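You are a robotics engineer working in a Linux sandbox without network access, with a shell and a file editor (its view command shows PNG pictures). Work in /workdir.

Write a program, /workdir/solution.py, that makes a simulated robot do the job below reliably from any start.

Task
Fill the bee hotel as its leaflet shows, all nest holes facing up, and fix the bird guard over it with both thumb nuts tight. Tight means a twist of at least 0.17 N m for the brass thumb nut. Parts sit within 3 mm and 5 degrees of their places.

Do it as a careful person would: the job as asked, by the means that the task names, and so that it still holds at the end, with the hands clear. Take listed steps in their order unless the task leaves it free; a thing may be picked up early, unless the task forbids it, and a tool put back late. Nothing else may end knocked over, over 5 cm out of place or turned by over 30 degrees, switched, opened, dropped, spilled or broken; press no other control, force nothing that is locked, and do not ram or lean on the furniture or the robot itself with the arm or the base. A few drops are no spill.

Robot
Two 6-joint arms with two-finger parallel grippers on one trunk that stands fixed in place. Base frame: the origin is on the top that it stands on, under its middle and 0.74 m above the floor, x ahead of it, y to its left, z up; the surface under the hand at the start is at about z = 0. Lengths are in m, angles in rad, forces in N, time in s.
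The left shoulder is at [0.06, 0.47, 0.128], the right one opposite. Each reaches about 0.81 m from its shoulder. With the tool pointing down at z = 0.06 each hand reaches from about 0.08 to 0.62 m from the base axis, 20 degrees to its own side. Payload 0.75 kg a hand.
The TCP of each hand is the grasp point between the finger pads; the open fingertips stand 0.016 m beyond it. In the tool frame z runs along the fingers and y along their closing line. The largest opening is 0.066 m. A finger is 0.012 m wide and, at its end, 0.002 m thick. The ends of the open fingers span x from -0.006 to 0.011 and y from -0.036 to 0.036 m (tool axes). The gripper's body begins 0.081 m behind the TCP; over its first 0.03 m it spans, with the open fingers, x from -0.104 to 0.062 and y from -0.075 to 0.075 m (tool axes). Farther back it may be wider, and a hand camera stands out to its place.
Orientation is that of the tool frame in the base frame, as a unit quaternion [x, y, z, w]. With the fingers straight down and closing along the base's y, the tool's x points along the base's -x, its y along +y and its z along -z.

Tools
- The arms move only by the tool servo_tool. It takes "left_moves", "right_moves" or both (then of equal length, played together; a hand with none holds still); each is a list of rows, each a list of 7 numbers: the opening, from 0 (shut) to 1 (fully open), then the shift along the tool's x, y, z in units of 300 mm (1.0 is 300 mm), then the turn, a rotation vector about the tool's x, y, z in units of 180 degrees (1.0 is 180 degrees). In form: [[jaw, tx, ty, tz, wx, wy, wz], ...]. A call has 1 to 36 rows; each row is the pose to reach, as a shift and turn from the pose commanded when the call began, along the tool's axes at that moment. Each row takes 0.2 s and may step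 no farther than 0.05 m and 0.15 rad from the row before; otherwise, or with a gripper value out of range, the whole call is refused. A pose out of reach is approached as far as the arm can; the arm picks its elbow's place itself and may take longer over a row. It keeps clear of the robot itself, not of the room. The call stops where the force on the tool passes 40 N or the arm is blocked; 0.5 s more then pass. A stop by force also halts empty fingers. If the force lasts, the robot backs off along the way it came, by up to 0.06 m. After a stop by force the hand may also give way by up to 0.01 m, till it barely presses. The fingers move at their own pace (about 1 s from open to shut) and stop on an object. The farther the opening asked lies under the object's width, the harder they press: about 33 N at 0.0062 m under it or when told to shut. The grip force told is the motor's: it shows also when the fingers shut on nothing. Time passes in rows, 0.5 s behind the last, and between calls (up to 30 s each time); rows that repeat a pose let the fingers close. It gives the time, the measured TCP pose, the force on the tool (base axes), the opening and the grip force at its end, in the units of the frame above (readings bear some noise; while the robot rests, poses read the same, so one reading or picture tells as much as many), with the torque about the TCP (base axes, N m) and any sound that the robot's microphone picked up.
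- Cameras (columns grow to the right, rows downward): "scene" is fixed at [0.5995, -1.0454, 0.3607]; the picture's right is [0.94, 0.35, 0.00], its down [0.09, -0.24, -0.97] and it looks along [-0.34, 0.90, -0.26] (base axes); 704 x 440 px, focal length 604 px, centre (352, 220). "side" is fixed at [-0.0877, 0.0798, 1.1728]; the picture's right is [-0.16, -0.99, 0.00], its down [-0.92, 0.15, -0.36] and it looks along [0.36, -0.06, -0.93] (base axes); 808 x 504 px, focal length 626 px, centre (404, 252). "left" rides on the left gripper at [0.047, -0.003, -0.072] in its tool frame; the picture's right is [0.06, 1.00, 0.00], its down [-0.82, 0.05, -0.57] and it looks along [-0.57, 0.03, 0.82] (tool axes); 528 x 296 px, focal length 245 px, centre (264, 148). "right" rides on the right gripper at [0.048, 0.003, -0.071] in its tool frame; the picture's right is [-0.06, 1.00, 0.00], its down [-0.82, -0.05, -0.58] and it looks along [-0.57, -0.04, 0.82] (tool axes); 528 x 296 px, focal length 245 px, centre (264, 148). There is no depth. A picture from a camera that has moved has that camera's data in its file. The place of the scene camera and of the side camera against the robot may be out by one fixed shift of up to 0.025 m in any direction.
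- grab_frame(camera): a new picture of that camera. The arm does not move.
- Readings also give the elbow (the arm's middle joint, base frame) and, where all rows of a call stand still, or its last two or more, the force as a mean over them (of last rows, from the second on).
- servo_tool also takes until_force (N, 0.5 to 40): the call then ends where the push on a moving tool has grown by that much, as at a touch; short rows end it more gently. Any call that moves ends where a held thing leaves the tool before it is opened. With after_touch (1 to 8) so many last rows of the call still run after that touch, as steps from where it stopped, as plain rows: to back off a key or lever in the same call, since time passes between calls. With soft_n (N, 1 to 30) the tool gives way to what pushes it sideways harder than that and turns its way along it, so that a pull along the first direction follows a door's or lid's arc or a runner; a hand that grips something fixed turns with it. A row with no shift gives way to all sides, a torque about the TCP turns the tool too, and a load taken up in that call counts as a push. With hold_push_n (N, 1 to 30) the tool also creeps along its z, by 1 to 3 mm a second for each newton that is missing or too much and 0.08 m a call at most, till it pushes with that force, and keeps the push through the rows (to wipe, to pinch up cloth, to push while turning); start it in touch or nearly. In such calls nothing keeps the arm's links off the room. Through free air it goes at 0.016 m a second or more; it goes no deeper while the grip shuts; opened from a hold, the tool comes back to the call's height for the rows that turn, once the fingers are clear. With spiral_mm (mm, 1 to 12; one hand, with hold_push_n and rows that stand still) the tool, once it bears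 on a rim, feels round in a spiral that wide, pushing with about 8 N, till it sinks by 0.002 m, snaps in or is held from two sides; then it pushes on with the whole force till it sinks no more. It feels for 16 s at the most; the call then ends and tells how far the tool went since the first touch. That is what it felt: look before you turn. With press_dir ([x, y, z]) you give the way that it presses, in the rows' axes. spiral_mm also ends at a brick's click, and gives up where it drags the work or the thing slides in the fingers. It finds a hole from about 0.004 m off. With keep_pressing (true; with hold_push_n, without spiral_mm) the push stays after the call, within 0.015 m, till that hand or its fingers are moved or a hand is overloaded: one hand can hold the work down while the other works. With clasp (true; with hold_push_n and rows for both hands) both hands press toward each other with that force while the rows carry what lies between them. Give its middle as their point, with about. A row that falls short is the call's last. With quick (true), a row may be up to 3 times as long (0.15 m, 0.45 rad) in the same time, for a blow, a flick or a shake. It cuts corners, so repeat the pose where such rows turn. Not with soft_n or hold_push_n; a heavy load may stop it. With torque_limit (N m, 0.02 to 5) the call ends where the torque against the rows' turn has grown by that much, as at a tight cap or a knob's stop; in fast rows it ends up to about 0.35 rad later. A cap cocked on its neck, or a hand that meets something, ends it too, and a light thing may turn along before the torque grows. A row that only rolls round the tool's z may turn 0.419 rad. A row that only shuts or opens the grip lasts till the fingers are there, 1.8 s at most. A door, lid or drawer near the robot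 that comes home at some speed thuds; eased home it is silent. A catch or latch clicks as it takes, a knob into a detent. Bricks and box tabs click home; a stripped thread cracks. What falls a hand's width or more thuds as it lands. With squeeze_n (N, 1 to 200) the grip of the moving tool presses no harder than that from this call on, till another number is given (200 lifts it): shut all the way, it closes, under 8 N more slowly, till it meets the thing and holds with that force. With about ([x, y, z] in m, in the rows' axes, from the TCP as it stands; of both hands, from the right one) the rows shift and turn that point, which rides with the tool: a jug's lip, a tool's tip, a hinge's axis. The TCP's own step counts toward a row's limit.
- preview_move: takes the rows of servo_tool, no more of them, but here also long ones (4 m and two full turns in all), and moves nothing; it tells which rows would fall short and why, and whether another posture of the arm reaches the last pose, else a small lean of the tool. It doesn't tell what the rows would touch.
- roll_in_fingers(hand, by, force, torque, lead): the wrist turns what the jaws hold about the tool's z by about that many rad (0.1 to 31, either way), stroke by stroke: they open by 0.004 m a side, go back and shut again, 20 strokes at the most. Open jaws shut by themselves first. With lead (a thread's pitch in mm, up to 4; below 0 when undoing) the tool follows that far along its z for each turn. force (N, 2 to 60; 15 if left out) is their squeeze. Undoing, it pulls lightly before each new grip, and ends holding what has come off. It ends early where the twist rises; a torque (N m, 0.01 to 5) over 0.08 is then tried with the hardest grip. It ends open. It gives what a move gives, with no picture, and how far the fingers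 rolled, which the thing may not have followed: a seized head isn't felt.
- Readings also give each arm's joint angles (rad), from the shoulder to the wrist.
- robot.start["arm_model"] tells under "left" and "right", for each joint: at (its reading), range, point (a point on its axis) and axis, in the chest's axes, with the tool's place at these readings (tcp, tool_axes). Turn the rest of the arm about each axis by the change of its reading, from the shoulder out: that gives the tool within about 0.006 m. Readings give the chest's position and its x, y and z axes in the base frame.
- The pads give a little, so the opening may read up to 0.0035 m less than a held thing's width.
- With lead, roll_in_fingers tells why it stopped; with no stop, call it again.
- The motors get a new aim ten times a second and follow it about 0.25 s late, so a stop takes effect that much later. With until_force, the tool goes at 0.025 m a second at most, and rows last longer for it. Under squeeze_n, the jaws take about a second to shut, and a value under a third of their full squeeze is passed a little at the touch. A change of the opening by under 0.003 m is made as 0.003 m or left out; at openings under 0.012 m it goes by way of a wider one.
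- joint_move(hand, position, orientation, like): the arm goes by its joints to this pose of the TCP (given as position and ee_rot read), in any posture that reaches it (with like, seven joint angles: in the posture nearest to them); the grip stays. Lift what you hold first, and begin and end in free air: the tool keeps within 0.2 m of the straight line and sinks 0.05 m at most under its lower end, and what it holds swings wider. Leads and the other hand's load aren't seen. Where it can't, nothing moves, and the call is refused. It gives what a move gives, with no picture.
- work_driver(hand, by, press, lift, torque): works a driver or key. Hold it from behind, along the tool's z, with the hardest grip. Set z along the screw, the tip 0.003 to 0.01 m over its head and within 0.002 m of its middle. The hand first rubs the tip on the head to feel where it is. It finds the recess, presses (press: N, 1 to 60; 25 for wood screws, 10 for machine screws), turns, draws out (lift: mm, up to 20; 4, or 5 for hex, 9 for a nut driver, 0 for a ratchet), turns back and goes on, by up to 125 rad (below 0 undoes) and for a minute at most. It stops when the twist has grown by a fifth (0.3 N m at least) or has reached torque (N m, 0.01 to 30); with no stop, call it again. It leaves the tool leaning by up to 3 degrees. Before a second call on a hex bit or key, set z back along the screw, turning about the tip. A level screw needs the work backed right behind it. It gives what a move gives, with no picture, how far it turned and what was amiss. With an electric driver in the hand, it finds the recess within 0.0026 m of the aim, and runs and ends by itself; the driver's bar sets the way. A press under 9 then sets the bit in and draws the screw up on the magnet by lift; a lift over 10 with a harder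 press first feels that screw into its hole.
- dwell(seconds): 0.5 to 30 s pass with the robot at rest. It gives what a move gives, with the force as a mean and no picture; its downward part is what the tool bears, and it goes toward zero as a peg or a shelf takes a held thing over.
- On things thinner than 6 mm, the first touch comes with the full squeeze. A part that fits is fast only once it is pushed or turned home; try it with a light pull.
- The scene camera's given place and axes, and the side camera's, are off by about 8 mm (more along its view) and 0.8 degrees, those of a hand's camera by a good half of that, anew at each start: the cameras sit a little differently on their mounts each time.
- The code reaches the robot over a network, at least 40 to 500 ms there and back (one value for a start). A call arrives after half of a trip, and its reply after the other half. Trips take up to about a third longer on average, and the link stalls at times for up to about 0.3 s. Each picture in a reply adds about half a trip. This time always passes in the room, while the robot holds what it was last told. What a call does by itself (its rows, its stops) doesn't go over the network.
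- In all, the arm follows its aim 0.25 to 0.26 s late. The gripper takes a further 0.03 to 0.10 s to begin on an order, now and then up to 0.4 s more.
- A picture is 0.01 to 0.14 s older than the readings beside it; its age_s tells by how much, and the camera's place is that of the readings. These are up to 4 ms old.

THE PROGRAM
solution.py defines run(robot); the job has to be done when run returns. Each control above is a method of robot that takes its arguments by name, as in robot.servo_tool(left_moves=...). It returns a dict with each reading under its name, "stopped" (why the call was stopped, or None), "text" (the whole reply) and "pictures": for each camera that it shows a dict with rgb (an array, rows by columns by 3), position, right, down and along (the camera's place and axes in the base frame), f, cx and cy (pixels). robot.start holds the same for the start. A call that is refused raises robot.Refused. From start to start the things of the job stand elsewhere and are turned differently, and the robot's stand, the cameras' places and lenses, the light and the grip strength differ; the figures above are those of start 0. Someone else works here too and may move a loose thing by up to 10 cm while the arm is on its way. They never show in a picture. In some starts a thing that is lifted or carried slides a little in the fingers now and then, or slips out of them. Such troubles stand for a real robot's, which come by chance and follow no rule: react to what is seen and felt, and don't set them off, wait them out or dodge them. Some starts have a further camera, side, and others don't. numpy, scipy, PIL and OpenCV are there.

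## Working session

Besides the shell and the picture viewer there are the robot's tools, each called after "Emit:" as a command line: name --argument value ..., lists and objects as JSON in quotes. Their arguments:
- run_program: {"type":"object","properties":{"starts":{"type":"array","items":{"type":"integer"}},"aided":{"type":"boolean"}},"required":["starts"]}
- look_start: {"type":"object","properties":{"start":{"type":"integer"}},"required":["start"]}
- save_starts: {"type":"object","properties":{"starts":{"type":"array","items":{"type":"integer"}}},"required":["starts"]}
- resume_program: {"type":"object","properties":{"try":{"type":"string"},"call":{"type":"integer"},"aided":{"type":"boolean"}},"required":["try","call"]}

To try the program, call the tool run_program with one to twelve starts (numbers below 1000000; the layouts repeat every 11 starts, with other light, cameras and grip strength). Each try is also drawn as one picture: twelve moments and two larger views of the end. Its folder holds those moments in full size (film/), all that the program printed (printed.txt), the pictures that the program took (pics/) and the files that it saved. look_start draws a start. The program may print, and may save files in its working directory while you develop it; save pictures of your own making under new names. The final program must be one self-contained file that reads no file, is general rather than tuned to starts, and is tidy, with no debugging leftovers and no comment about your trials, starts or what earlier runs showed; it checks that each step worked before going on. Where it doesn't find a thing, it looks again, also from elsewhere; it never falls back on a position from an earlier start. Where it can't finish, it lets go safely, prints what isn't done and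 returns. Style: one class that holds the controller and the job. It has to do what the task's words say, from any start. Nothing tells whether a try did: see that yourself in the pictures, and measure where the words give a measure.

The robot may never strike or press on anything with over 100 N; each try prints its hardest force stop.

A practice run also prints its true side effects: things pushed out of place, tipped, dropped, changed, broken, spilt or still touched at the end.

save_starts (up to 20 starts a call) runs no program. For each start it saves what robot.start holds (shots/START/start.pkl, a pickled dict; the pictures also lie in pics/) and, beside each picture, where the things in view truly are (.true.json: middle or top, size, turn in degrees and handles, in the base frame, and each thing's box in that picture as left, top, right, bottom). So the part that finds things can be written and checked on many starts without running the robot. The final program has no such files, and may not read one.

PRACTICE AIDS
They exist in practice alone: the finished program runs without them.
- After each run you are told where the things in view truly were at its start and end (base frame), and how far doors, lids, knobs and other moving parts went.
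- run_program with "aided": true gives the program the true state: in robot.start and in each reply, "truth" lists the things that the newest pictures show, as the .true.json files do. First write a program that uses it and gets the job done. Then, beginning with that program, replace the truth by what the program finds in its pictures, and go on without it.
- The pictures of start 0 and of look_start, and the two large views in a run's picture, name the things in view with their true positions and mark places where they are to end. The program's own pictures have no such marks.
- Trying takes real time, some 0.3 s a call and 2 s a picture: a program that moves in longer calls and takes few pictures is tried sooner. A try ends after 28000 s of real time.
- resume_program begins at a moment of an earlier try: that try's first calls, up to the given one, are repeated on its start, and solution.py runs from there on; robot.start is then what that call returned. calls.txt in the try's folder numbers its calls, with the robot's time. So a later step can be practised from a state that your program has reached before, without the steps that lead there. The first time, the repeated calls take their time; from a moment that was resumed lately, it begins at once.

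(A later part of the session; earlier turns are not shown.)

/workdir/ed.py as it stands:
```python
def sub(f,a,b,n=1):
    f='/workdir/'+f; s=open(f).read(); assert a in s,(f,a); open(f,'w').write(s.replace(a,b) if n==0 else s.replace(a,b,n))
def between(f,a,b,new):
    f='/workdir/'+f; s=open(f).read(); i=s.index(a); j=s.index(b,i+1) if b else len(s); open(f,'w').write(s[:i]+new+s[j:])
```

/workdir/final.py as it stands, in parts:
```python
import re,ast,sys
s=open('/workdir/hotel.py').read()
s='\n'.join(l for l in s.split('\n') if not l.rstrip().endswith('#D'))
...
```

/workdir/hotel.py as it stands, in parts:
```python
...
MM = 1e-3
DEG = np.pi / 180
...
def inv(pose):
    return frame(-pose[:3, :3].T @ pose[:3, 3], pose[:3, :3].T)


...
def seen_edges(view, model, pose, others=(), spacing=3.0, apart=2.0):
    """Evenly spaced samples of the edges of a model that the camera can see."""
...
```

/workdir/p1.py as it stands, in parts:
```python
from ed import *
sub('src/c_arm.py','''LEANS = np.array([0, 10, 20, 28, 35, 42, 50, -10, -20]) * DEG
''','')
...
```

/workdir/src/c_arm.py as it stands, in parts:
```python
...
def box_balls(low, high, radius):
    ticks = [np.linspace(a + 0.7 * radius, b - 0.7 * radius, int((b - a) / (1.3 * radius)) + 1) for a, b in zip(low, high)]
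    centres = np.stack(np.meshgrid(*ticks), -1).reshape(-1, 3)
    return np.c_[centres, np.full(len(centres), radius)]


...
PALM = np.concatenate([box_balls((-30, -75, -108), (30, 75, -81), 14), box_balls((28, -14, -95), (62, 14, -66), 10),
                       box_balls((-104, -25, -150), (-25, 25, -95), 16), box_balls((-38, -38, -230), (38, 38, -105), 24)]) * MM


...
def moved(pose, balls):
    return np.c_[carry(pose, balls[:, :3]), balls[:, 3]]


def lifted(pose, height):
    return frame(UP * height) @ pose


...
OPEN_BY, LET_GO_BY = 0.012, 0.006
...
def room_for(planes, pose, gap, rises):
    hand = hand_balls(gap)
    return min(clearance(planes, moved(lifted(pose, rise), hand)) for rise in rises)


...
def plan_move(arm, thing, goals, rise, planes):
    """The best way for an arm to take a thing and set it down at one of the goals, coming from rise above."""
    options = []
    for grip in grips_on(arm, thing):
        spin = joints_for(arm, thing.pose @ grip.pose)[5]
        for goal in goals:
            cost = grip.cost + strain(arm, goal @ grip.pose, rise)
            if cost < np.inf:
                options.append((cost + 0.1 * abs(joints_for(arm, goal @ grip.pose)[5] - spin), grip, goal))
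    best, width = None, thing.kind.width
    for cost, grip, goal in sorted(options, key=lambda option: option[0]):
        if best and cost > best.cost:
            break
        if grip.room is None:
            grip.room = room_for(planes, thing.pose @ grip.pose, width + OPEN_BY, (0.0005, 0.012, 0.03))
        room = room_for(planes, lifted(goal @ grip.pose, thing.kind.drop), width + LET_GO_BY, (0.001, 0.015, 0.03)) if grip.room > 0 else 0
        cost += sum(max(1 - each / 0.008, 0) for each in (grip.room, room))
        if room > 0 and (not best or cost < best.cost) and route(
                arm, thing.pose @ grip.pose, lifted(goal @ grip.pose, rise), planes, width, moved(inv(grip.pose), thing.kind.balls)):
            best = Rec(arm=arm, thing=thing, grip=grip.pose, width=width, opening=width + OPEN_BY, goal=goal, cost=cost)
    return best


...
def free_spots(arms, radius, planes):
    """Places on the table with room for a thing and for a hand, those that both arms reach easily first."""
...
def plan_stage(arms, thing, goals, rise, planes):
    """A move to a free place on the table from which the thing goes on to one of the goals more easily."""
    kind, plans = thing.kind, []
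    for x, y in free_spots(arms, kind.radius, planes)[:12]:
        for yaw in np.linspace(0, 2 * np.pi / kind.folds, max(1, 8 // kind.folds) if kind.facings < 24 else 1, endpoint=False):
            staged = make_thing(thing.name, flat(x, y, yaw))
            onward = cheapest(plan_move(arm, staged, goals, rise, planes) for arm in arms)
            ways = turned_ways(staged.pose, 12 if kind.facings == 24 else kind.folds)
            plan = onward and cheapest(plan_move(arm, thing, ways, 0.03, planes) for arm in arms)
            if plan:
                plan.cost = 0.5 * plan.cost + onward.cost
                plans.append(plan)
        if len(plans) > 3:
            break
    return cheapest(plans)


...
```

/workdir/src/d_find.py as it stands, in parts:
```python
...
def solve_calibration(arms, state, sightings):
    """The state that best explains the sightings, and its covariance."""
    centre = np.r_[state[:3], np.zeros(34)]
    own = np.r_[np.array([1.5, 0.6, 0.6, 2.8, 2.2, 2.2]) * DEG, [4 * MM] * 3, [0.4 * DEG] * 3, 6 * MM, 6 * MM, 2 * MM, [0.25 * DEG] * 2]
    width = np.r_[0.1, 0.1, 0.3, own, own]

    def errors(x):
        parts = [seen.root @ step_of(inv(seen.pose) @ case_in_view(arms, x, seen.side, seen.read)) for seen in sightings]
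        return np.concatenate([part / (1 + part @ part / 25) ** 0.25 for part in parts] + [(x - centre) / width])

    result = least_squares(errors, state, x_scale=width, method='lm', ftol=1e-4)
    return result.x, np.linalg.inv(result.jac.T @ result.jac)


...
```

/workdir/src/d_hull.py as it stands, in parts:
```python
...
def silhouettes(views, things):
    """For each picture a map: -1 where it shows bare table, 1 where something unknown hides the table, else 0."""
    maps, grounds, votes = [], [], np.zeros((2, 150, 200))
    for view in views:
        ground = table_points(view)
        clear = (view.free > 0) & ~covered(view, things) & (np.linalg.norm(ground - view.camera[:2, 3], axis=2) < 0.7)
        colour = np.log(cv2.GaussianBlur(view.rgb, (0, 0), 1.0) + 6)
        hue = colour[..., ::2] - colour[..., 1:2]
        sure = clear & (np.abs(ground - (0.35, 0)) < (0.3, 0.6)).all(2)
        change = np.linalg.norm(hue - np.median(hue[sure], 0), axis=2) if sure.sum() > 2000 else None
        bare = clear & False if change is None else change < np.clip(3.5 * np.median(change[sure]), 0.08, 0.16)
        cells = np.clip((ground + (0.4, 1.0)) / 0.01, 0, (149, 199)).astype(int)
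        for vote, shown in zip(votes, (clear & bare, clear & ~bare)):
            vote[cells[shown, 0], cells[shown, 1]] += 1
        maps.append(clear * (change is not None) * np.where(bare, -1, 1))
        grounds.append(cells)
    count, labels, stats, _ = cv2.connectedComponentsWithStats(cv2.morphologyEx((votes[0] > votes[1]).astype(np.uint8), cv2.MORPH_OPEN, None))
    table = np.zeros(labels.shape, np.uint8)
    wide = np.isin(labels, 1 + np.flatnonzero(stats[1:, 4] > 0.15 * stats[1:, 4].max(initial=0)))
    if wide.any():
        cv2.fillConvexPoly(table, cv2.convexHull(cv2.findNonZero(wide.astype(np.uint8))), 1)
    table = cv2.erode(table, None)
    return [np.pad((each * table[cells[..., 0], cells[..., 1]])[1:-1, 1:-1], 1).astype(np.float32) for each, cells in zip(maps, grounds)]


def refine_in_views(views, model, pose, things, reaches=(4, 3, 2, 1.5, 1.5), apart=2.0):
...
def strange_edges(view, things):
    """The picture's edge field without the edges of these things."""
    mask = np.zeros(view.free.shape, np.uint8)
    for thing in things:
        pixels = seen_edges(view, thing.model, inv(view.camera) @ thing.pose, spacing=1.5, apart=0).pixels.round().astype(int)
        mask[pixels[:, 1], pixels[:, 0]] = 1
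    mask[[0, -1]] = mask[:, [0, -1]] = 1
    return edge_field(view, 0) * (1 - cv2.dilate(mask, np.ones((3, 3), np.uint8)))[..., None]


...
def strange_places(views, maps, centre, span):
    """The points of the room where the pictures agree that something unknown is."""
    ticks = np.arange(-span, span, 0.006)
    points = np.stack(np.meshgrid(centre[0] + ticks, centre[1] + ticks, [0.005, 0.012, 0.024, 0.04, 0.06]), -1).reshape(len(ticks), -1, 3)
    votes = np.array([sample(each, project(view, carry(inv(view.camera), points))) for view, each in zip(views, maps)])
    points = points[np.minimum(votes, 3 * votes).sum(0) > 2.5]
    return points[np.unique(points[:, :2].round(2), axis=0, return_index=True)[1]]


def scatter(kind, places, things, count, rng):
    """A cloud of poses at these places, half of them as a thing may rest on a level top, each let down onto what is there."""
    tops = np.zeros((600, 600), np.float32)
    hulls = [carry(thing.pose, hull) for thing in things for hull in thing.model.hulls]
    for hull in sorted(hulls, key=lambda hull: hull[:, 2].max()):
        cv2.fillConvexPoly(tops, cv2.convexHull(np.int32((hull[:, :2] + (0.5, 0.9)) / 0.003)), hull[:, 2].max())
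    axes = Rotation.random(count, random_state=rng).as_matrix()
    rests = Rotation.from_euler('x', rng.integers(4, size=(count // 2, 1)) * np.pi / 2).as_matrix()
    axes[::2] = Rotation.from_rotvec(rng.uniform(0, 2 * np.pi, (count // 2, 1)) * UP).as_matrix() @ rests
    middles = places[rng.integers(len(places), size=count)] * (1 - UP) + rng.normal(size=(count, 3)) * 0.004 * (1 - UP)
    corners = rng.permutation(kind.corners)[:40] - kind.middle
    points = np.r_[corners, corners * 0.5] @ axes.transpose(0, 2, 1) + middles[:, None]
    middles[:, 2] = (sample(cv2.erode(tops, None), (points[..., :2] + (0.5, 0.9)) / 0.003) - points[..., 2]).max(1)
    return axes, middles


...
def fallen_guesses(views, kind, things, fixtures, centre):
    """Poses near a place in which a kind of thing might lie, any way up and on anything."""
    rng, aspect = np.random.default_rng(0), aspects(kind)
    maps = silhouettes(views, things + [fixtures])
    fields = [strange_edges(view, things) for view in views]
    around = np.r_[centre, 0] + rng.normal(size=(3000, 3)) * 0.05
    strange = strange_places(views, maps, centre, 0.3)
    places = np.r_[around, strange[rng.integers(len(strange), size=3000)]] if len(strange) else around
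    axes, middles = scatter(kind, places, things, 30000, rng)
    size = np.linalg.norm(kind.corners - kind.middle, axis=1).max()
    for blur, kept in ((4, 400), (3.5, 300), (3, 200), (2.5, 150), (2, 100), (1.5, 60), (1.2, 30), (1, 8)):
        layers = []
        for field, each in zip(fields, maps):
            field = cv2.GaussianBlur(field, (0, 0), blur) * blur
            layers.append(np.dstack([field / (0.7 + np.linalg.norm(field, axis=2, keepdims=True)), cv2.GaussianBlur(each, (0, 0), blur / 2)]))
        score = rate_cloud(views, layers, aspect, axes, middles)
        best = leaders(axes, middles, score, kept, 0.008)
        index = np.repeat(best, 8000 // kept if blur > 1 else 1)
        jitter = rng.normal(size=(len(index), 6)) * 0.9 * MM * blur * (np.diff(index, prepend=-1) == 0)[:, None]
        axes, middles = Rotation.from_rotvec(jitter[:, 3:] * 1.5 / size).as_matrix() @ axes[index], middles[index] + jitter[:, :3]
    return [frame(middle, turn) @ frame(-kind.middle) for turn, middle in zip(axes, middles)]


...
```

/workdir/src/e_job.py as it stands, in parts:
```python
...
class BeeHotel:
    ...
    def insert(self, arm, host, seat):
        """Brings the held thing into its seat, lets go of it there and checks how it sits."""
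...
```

```bash
cd /workdir && cat > /tmp/fix.py <<'EOF'
import sys; sys.path.insert(0,'/workdir')
from ed import sub
sub('src/c_arm.py',"""box_balls((-104, -25, -150), (-25, 25, -95), 16), box_balls((-38, -38, -230), (38, 38, -105), 24)]) * MM""",
"""box_balls((-104, -25, -150), (-25, 25, -95), 16),
                       box_balls((-38, -38, -230), (38, 38, -105), 24)]) * MM""")
sub('src/c_arm.py',"""        room = room_for(planes, lifted(goal @ grip.pose, thing.kind.drop), width + LET_GO_BY, (0.001, 0.015, 0.03)) if grip.room > 0 else 0
""","""        start, end = thing.pose @ grip.pose, goal @ grip.pose
        room = grip.room > 0 and room_for(planes, lifted(end, thing.kind.drop), width + LET_GO_BY, (0.001, 0.015, 0.03))
""")
sub('src/c_arm.py',"""                arm, thing.pose @ grip.pose, lifted(goal @ grip.pose, rise), planes, width, moved(inv(grip.pose), thing.kind.balls)):
            best""","""                arm, start, lifted(end, rise), planes, width, moved(inv(grip.pose), thing.kind.balls)):
            best""")
sub('src/c_arm.py',"""    kind, plans = thing.kind, []
    for x, y in free_spots(arms, kind.radius, planes)[:12]:
        for yaw in np.linspace(0, 2 * np.pi / kind.folds, max(1, 8 // kind.folds) if kind.facings < 24 else 1, endpoint=False):
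""","""    kind, plans = thing.kind, []
    count = max(1, 8 // kind.folds) if kind.facings < 24 else 1
    for x, y in free_spots(arms, kind.radius, planes)[:12]:
        for yaw in np.linspace(0, 2 * np.pi / kind.folds, count, endpoint=False):
""")
sub('src/d_find.py',"""    own = np.r_[np.array([1.5, 0.6, 0.6, 2.8, 2.2, 2.2]) * DEG, [4 * MM] * 3, [0.4 * DEG] * 3, 6 * MM, 6 * MM, 2 * MM, [0.25 * DEG] * 2]
""","""    own = np.r_[np.array([1.5, 0.6, 0.6, 2.8, 2.2, 2.2]) * DEG, [4 * MM] * 3, [0.4 * DEG] * 3,
                6 * MM, 6 * MM, 2 * MM, [0.25 * DEG] * 2]
""")
sub('src/d_hull.py',"""    count, labels, stats, _ = cv2.connectedComponentsWithStats(cv2.morphologyEx((votes[0] > votes[1]).astype(np.uint8), cv2.MORPH_OPEN, None))
""","""    mostly_bare = cv2.morphologyEx((votes[0] > votes[1]).astype(np.uint8), cv2.MORPH_OPEN, None)
    _, labels, stats, _ = cv2.connectedComponentsWithStats(mostly_bare)
""")
sub('src/d_hull.py',"""    return [np.pad((each * table[cells[..., 0], cells[..., 1]])[1:-1, 1:-1], 1).astype(np.float32) for each, cells in zip(maps, grounds)]
""","""    return [np.pad((each * table[cells[..., 0], cells[..., 1]])[1:-1, 1:-1], 1).astype(np.float32)
            for each, cells in zip(maps, grounds)]
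""")
sub('src/d_hull.py',"""        pixels = seen_edges(view, thing.model, inv(view.camera) @ thing.pose, spacing=1.5, apart=0).pixels.round().astype(int)
""","""        edges = seen_edges(view, thing.model, inv(view.camera) @ thing.pose, spacing=1.5, apart=0)
        pixels = edges.pixels.round().astype(int)
""")
sub('src/d_hull.py',"""    points = np.stack(np.meshgrid(centre[0] + ticks, centre[1] + ticks, [0.005, 0.012, 0.024, 0.04, 0.06]), -1).reshape(len(ticks), -1, 3)
""","""    grid = np.meshgrid(centre[0] + ticks, centre[1] + ticks, [0.005, 0.012, 0.024, 0.04, 0.06])
    points = np.stack(grid, -1).reshape(len(ticks), -1, 3)
""")
sub('src/d_hull.py','"""A cloud of poses at these places, half of them as a thing may rest on a level top, each let down onto what is there."""',
'"""A cloud of poses at these places, half of them as on a level top, each let down onto what is there."""')
sub('src/d_hull.py',"""            layers.append(np.dstack([field / (0.7 + np.linalg.norm(field, axis=2, keepdims=True)), cv2.GaussianBlur(each, (0, 0), blur / 2)]))
""","""            field = field / (0.7 + np.linalg.norm(field, axis=2, keepdims=True))
            layers.append(np.dstack([field, cv2.GaussianBlur(each, (0, 0), blur / 2)]))
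""")
sub('src/d_hull.py',"""        axes, middles = Rotation.from_rotvec(jitter[:, 3:] * 1.5 / size).as_matrix() @ axes[index], middles[index] + jitter[:, :3]
""","""        axes = Rotation.from_rotvec(jitter[:, 3:] * 1.5 / size).as_matrix() @ axes[index]
        middles = middles[index] + jitter[:, :3]
""")
EOF
python /tmp/fix.py && ./build.sh && python final.py && cat src/e_job.py | sed -n 1,400p
```

```text
2433 lines []


# ---------------------------------------------------------------- the job

# Where each hand looks from: degrees toward the other arm, radius, spin and lean.
SURVEY = {
    'left': [(0, 0.2, 0, -12), (35, 0.2, 0, -12), (70, 0.2, 0, -12), (72, 0.32, 0, 0), (45, 0.32, 0, 0), (18, 0.32, 0, 0),
             (-8, 0.32, 0, 0), (30, 0.42, 0, 0), (48, 0.44, 0, 0), (64, 0.44, 0, 0), (78, 0.44, 0, 0), (68, 0.54, 150, 22),
             (54, 0.54, 150, 22)],
    'right': [(-25, 0.2, 0, -12), (8, 0.2, 0, -12), (40, 0.2, 0, -12), (72, 0.2, 0, -12), (75, 0.32, 0, 0), (48, 0.32, 0, 0),
              (20, 0.32, 0, 0), (-10, 0.32, 0, 0), (-8, 0.44, 0, 0), (14, 0.44, 0, 0), (36, 0.44, 0, 0), (58, 0.44, 0, 0),
              (78, 0.44, 0, 0), (66, 0.55, 165, 25), (46, 0.55, 165, 25), (26, 0.55, 165, 25), (6, 0.55, 165, 25)]}
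RUN_UP = np.array([6, 15, 12, 11, 12, 15]) * 1e-3
# Where a part is tried when it doesn't go in at once: along the pads and across them.
SEARCH = np.array([(0, 0), (0, 0), (1, 0), (-1, 0), (0, 0.7), (0, -0.7), (2, 0), (-2, 0), (1, 1), (-1, -1), (1, -1), (-1, 1),
                   (3, 0), (-3, 0)]) * MM
# The twist on a nut in N m: what is aimed at, and the least that counts as tight.
FULL_TWIST, LEAST_TWIST = 0.28, 0.19
# The opening for a regrip of a nut, and how far its pads may slant when the tool has to lean.
NUT_GAP, SKEW = 0.037, 5 * DEG


class BeeHotel:
    """Controls both arms and does the job, keeping a model of the table that each picture brings up to date."""

    def __init__(self, robot):
        self.robot = robot
        self.troubles = (RuntimeError, LookupError, ValueError, cv2.error, robot.Refused)
        self.arms = [make_arm(side, robot.start) for side in ('left', 'right')]
        self.fixtures = Rec(model=fixtures_shape(self.arms), pose=np.eye(4))
        self.things = []
        self.case = None
        self.barred = []
        self.note(robot.start)

    # ------------------------------------------------------------ moving

    def note(self, reply):
        for arm in self.arms:
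            pose = forward(arm, np.array(reply[arm.side + '_joint angles'])[REAL_JOINTS] * arm.signs)
            arm.read = inverse(arm, frame(reply[arm.side + '_position'], pose[:3, :3]))
            arm.gap = reply[arm.side + '_finger_gap']
        return reply

    def tool(self, arm):
        return tool_at(arm, arm.read + arm.offsets)

    def anchor(self, arm):
        """Makes the commanded pose known again. The hand must be in free air."""
        joints = arm.goal - arm.offsets
        aim = forward(arm, joints + lag(arm, arm.goal, arm.drag))
        self.note(self.robot.joint_move(
            hand=arm.side, position=aim[:3, 3].tolist(), orientation=Rotation.from_matrix(aim[:3, :3]).as_quat().tolist(),
            like=np.insert(joints * arm.signs, 2, 0).tolist()))
        arm.aim, arm.anchored, arm.trim = aim, True, np.zeros(6)

    def play(self, arm, path, **options):
        """Leads the arm through these true joint angles, one row each, allowing for sag and friction."""
        aims = []
        for joints in path:
            arm.drag = np.clip(arm.drag + (joints - arm.goal) / 0.002, -1, 1)
            arm.goal = joints
            aim = forward(arm, joints - arm.offsets + lag(arm, joints, arm.drag) + arm.trim)
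            before = aims[-1] if aims else arm.aim
            step = step_of(inv(before) @ aim)
            count = int(max(np.linalg.norm(step[:3]) / 0.049, np.linalg.norm(step[3:]) / 0.148)) + 1
            aims += [before @ nudge(step * (i + 1) / count) for i in range(count)]
        while aims:
            steps = np.array([step_of(inv(arm.aim) @ aim) for aim in aims[:36]])
            count = int(np.argmax(np.r_[np.linalg.norm(steps[:, 3:], axis=1) > 1.5, True]))
            rows = np.c_[np.full(count, arm.jaw), steps[:count] / ROW_UNITS].tolist()
            reply = self.note(self.robot.servo_tool(**{arm.side + '_moves': rows}, **options))
            arm.aim, aims = aims[count - 1], aims[count:]
            if 'out of reach' in reply['text']:
                reply = dict(reply, stopped=reply['stopped'] or 'the pose is out of reach')
            if reply['stopped']:
                self.say('STOPPED', reply['stopped'])  #D
                self.lose_track(arm)
            if arm.held and arm.gap < arm.plan.width - 7 * MM:
                thing, arm.held = arm.held, None
                thing.pose, thing.lost = self.tool(arm) @ arm.hold, True
                raise RuntimeError('the %s slipped out of the fingers' % thing.name)
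            if reply['stopped']:
                break
        return reply

    def lose_track(self, arm):
        """After a call that gave way or was cut short, the commanded pose is only known roughly."""
        arm.goal, arm.drag, arm.trim, arm.anchored = arm.read + arm.offsets, np.zeros(6), np.zeros(6), False
        arm.aim = forward(arm, arm.read + lag(arm, arm.goal, arm.drag))

    def swing(self, arm, pose):
        self.play(arm, eased(arm.goal, joint_line(arm, arm.goal, joints_for(arm, pose)), 2))

    def glide(self, arm, pose, step=0.012, **options):
        """Moves the tool along a straight line."""
        start = tool_at(arm, arm.goal)
        way = step_of(inv(start) @ pose)
        count = int(max(np.linalg.norm(way[:3]), 0.15 * np.linalg.norm(way[3:])) / step) + 1
        path = [joints_for(arm, start @ nudge(way * (i + 1) / count)) for i in range(count)]
        return self.play(arm, eased(arm.goal, path), **options)

    def known(self, *spared):
        """The things whose places are known."""
        def placed(thing):
            return not thing.lost and (not thing.host or placed(thing.host))
        return [thing for thing in self.things if placed(thing) and not any(thing is each for each in spared)]

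    def obstacles(self, *spared):
        return solids(self.known(self.case, *spared) + [self.case, self.fixtures])

    def travel(self, arm, pose):
        """Goes up, across and down to a pose, once the other arm is out of the way."""
        other = self.arms[arm is self.arms[0]]
        if other.goal[0] * other.mirror > 0:
            self.park(other)
        load = moved(arm.hold, arm.held.kind.balls) if arm.held else None
        path = route(arm, tool_at(arm, arm.goal), pose, self.obstacles(arm.held), arm.gap, load)
        if path is None:
            raise RuntimeError('no clear way for the %s arm' % arm.side)
        arm.trim = np.zeros(6)
        stopped = self.play(arm, eased(arm.goal, path, 2))['stopped']
        if stopped:
            raise RuntimeError('the %s arm was stopped: %s' % (arm.side, stopped))
        if not arm.anchored:
            self.anchor(arm)

    def park(self, arm):
        pose = polar(arm, -10 * DEG, 0.24, 0.29)
        path = route(arm, tool_at(arm, arm.goal), pose, self.obstacles(arm.held), arm.gap)
        if path is None:
            self.rise(arm, max(0.22 - self.tool(arm)[2, 3], 0))
        self.play(arm, path or joint_line(arm, arm.goal, joints_for(arm, pose)))

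    def rise(self, arm, height, step=0.012):
        pose = lifted(tool_at(arm, arm.goal), height)
        nearest = within_reach(arm, pose, np.zeros(3), 0.998)
        self.glide(arm, pose if nearest is None else nearest, step)

    def set_jaw(self, arm, gap, **options):
        arm.jaw = min(gap / FULL_GAP, 1.0)
        self.note(self.robot.servo_tool(**{arm.side + '_moves': [[arm.jaw] + [0.0] * 6]}, **options))

    def run_up(self, arm, target):
        """Comes down to these joint angles in one and the same way each time, so that the miss repeats."""
        way = joints_for(arm, lifted(tool_at(arm, target), 0.011)) - target
        way = np.maximum(np.abs(way), RUN_UP) * np.where(np.abs(way) > RUN_UP / 2, np.sign(way), [1, -1, 1, -1, 1, 1])
        return self.play(arm, [target + way * share for share in (1, 1, 0.8, 0.6, 0.4, 0.2, 0, 0)])

    def approach(self, arm, pose, points, tolerance, tries):
        """Repeats the run-up, trimming the command, until these points of the tool stand right."""
        target = joints_for(arm, pose)
        fresh = not arm.trim.any()
        if fresh:
            arm.trim = joints_for(arm, lifted(pose, 3 * MM)) - target
        for attempt in range(tries):
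            stopped = self.run_up(arm, target)['stopped']
            error = target - arm.read - arm.offsets
            miss = carry(self.tool(arm), points) - carry(pose, points)
            self.say('  run-up', 'err', error * 1000, 'miss', miss.mean(0) * 1000, np.abs(miss[:, :2]).max() * 1000, quiet=True)  #D
            if stopped or np.linalg.norm(miss.mean(0)) > (15 if attempt < 2 else 9) * MM:
                arm.trim = np.zeros(6)
                self.rise(arm, 0.03)
                raise RuntimeError('something is in the way of the %s hand' % arm.side)
            aside = np.linalg.norm(miss[:, :2], axis=1).max()
            if aside < tolerance * (1 + attempt / 10) and abs(miss[:, 2].mean()) < 1.8 * MM:
                break
            arm.trim = arm.trim + error * max(1 / (attempt + 3 - 1.7 * fresh), 0.2) * (attempt < tries - 1)
        self.say('  approached', attempt + 1, miss.mean(0) * 1000, np.abs(miss[:, :2]).max() * 1000)  #D

    def dip(self, arm, depth):
        """Lowers the tool by the shoulder alone, so that the other joints stay as they are. Tells if it has followed."""
        before = self.tool(arm)[:3, 3]
        turn = np.eye(6)[1] * depth / np.linalg.norm(before[:2] - arm.shoulder[:2])
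        self.play(arm, [arm.goal + turn * share for share in (0.5, 1, 1)])
        return self.tool(arm)[2, 3] < before[2] - 0.4 * depth

    def turn_wrist(self, arm, spin, **options):
        """Turns the last joint alone to this angle. Gives the reply with the twist that opposes the tool."""
        turns = np.linspace(arm.goal[5], spin, int(abs(spin - arm.goal[5]) / 0.14) + 2)[1:]
        arm.drag[:5] = 0
        reply = self.play(arm, [np.r_[arm.goal[:5], turn] for turn in turns], **options)
        return dict(reply, twist=-forward(arm, arm.read)[:3, 2] @ reply[arm.side + '_ft_torque'])

    # ------------------------------------------------------------ looking

    def look(self, arm):
        for _ in range(3):
            before = forward(arm, arm.read)
            view = open_view(self.robot.grab_frame(camera=arm.side)['pictures'][arm.side])
            arm.read = inverse(arm, view.told @ inv(arm.told_camera))
            self.say('  look', step_of(inv(before) @ forward(arm, arm.read)) * 1000, quiet=True)  #D
            if np.linalg.norm(forward(arm, arm.read)[:3, 3] - before[:3, 3]) < 1.2 * MM:
                break
        view.side, view.read, view.gap = arm.side, arm.read, arm.gap
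        self.locate(view)
        self.keep(view)  #D
        return view

    def locate(self, *views):
        for view in views:
            arm = self.arms[view.side == 'right']
            view.camera = tool_at(arm, view.read + arm.offsets) @ arm.camera
            mask_fingers(view, arm.camera)

    def tour(self, turn=0.0):
        """Takes pictures of the whole table from above with both hands, which start and end at their own sides."""
        views = []
        for arm in self.arms:
            self.set_jaw(arm, FULL_GAP)
            for inward, radius, spin, lean in SURVEY[arm.side]:
                self.swing(arm, polar(arm, inward * DEG + turn, radius, 0.29 + 0.03 * (lean > 0), spin * DEG, lean * DEG))
                views.append(self.look(arm))
            self.swing(arm, polar(arm, -10 * DEG, 0.24, 0.29))
        return views

    def find_case(self, views):
        """Calibrates the cameras on the fingers and the arms on the case. Tells if both arms saw enough of it."""
        sightings = [sight_fingers(arm, [view for view in views if view.side == arm.side]) for arm in self.arms]
        before = [arm.offsets for arm in self.arms]
        for arm, seen in zip(self.arms, sightings):
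            arm.offsets, arm.camera, arm.foot = np.zeros(6), inv(seen.pose), np.eye(4)
        self.locate(*views)
        place, best_first = first_sight_of_case(views)
        state = calibrate(self.arms, np.r_[place, np.zeros(34)], sightings, best_first)
        self.say('calibrated', [sum(s.side == a.side for s in sightings) for a in self.arms], state[:3], np.array([np.linalg.norm(s.root @ step_of(inv(s.pose) @ case_in_view(self.arms, state, s.side, s.read))) for s in sightings]).round(1))  #D
        for arm, offsets in zip(self.arms, before):
            arm.goal = arm.goal + arm.offsets - offsets
        self.locate(*views)
        self.case = make_thing('case', flat(*state[:3]))
        return min(sum(seen.side == arm.side for seen in sightings) for arm in self.arms) > 3

    def survey(self):
        """Looks the table over and finds everything. What it can't make out is noted as lost."""
        for arm in self.arms:
            self.anchor(arm)
            self.swing(arm, polar(arm, -10 * DEG, 0.24, 0.29))
        views = self.tour()
        if not self.find_case(views):
            views += self.tour(-9 * DEG)
            if not self.find_case(views):
                raise RuntimeError('the case is nowhere to be seen')
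        self.things = [self.case] + find_leaflet(views)
        wanted = [name for name, kind in KINDS.items() if name not in ('case', 'leaflet', 'tube') for _ in range(kind.count)]
        for thing in find_things(views, wanted, self.things):
            thing.lost = thing.match < 0.62
            self.things.append(thing)
            wanted.remove(thing.name)
        for name in wanted:
            self.things.append(make_thing(name, self.case.pose))
            self.things[-1].lost = True
        self.say('found', ' '.join('%s:%.2f' % (t.name[:4], getattr(t, 'match', 0)) for t in self.things))  #D
        for x in (-63, -21, 21, 63):
            self.things.append(make_thing('tube', np.eye(4)))
            self.put(self.things[-1], self.named('rack')[0], seat(x, 0, 0, 5))

    def named(self, name):
        return [thing for thing in self.things if thing.name == name]

    def sitter(self, host, seat):
        """The thing that sits in a seat, or None."""
        return next((thing for thing in self.known() if thing.host is host
                     and np.linalg.norm(thing.seat[:3, 3] - seat[:3, 3]) < 0.01), None)

    def put(self, thing, host, seat):
        thing.host, thing.seat = host, seat
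        self.shift(thing, host.pose @ seat)

    def shift(self, thing, pose):
        """Notes a new pose for a thing and for all that sits in it."""
        thing.pose = pose
        for other in self.things:
            if other.host is thing:
                self.shift(other, pose @ other.seat)

    def settle(self, thing, pose):
        """Notes where a thing has been found: in one of its berths, upright on the table, or fallen."""
        thing.lost, thing.host, thing.pose = False, None, pose
        for host, seat in thing.berths:
            local = inv(host.pose) @ pose
            if np.linalg.norm(local[:3, 3] - seat[:3, 3]) < 3.5 * MM and tilt_of(local) < 5 * DEG:
                return self.put(thing, host, frame(seat[:3, 3], levelled(local)[:3, :3]))
        return self.shift(thing, levelled(pose) if stands(thing) else pose)

    def lose(self, thing):
        """Notes that a thing is not where it was thought to be."""
        thing.lost, thing.tried = True, []
        if thing.host:
            thing.berths.append((thing.host, thing.seat))
        return RuntimeError('the %s is not where it was' % thing.name)

    def around(self, view, thing):
        return seen_from(view, [other for other in self.known(thing)
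                                if np.linalg.norm(other.pose[:2, 3] - thing.pose[:2, 3]) < 0.25])

    def sight(self, view, thing, doubt, tries=1, pose=None):
        """Fits a thing in a picture, starting from its known pose with a covariance in the room's axes."""
        pose = thing.pose if pose is None else pose
        fit = fit_pose(view, thing.model, inv(view.camera) @ pose, in_own_axes(pose, doubt), self.around(view, thing), tries)
        fit.pose = view.camera @ fit.pose
        self.say('  sight', thing.name, 'match %.2f n %d' % (fit.match, fit.count), step_of(inv(pose) @ fit.pose) * [1e3, 1e3, 1e3, 57.3, 57.3, 57.3])  #D
        return fit

    def sight_held(self, arm, view):
        """Finds how the held thing sits in the fingers, where it may have slid or swung."""
        thing, pad = arm.held, frame(arm.held.kind.pad)
        thing.pose = self.tool(arm) @ arm.hold
        lever = adjoint(inv(arm.hold) @ pad)
        others, spin = self.around(view, thing), 2 if thing.kind.facings > 4 else 0.5

        def fit_from(swing, doubt, tries):
            prior = inv(arm.camera) @ pad @ nudge([0, 0, 0, 0, swing, 0]) @ inv(pad) @ arm.hold
            return fit_pose(view, thing.model, prior, lever @ doubt @ lever.T, others, tries)

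        wide = spread(3.5, 0.4, 7, 0.6, 7, spin)
        near, far = fit_from(0, spread(1, 0.4, 1, 0.6, 2, spin), 1), fit_from(0, wide, 4)
        if max(near.match, far.match) < 0.4:
            swung = [fit_from(swing, wide, 2) for swing in np.arange(-60, 61, 15) * DEG]
            far = max([far] + [fit for fit in swung if fit.match > 0.6], key=evidence)
        fit = far if evidence(far) > evidence(near) + 4 + 0.02 * near.count else near
        self.say('  held', 'match %.2f/%.2f n %d' % (near.match, far.match, fit.count), step_of(inv(arm.hold) @ arm.camera @ fit.pose) * [1e3, 1e3, 1e3, 57.3, 57.3, 57.3], 'gap', arm.gap * 1000)  #D
        if fit.match > 0.45:
            arm.hold = arm.camera @ fit.pose
        thing.pose = self.tool(arm) @ arm.hold

    def sight_host(self, view, host):
        """Finds afresh what a part goes into, and first what that sits in."""
        if host.host:
            self.sight_host(view, host.host)
            fit = self.sight(view, host, spread(0.8, 0.8, 0.6, 0.4, 0.4, 1.2))
            if fit.match > 0.5:
                self.put(host, host.host, inv(host.host.pose) @ fit.pose)
            return
        fit = self.sight(view, host, spread(2, 2, 1, 0.3, 0.3, 0.7), pose=levelled(host.pose))
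        if fit.count > 60 and fit.match < 0.45:
            raise self.lose(host)
        if fit.count > 60:
            self.shift(host, fit.pose)

    def look_from(self, options):
        """Takes a picture from the cheapest of these lookouts to which there is a way."""
        for _, arm, pose in sorted(options, key=lambda option: option[0])[:12]:
            if route(arm, tool_at(arm, arm.goal), pose, self.obstacles(), FULL_GAP):
                self.travel(arm, pose)
                if arm.jaw < 1:
                    self.set_jaw(arm, FULL_GAP)
                return self.look(arm)
        return None

    def look_round(self, centre):
        """Takes slanting pictures of a place from all sides that the arms can reach."""
        point = np.r_[centre, 0.1 if np.linalg.norm(centre - self.case.pose[:2, 3]) < 0.12 else 0.03]
        sides = [[option for arm in self.arms for option in lookouts(arm, point, 0.26, None, [facing], 20 * DEG)]
                 for facing in np.arange(0, 360, 45) * DEG]
        sides = [sorted(options, key=lambda option: option[0]) for options in sides if options]
        sides.sort(key=lambda options: (options[0][1].side, joints_for(*options[0][1:])[5]))
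        return [view for view in map(self.look_from, sides) if view]

    def review(self, views, centre):
        """Checks the things near a place, and seeks there all that are lost, the most telling fit first."""
        for thing in self.known():
            near = np.linalg.norm(thing.pose[:2, 3] - centre) < 0.16 + thing.kind.radius
            if near and not thing.host and thing.name != 'leaflet':
                fit = refine_in_views(views, thing.model, thing.pose, self.known(thing))
                self.say('  review', thing.name, 'match %.2f n %d' % (fit.match, fit.count), step_of(inv(thing.pose) @ fit.pose) * [1e3, 1e3, 1e3, 57.3, 57.3, 57.3])  #D
                if fit.count > 100 and fit.match < 0.5:
                    self.lose(thing)
                elif fit.count > 100 and fit.match > 0.6:
                    self.settle(thing, fit.pose)
        for _ in self.things:
            lost = [thing for thing in self.things if thing.lost and not (thing.host and thing.host.lost)]
            fits = [(find_anyhow(views, thing, self.known(), self.fixtures, centre), thing) for thing in lost]
            self.say('SEEK', [(t.name, round(float(f.match), 2), f.count, (carry(f.pose, t.kind.middle) * 1000).round(), round(tilt_of(f.pose) / DEG)) for f, t in fits]) if fits else 0  #D
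            fits = [(fit, thing) for fit, thing in fits if fit.match > 0.56 and fit.count > 60]
            if not fits:
                break
            fit, thing = max(fits, key=lambda each: each[0].match)
            self.settle(thing, fit.pose)

    def seek(self, thing):
        """Looks for a thing from all round where it was, and then wherever something unknown shows on the table."""
        start = centre = carry(thing.pose, thing.kind.middle)[:2]
        visited, views, kept = [], [], []
        while len(visited) < 8:
            ring = self.look_round(centre)
            views, kept = views + ring, kept + ring
            visited.append(centre)
            self.lose(thing)
            if kept:
                self.review(kept, centre)
            if not thing.lost:
                centre = carry(thing.pose, thing.kind.middle)[:2]
                if stands(thing) or np.linalg.norm(centre - visited[-1]) < 0.05 or len(kept) > len(ring):
                    return
                continue
            if len(visited) == 2:
                for arm in self.arms:
                    self.park(arm)
                views += self.tour()
            fresh = ([place for place in places if min(np.linalg.norm(place - each) for each in visited) > 0.04]
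```

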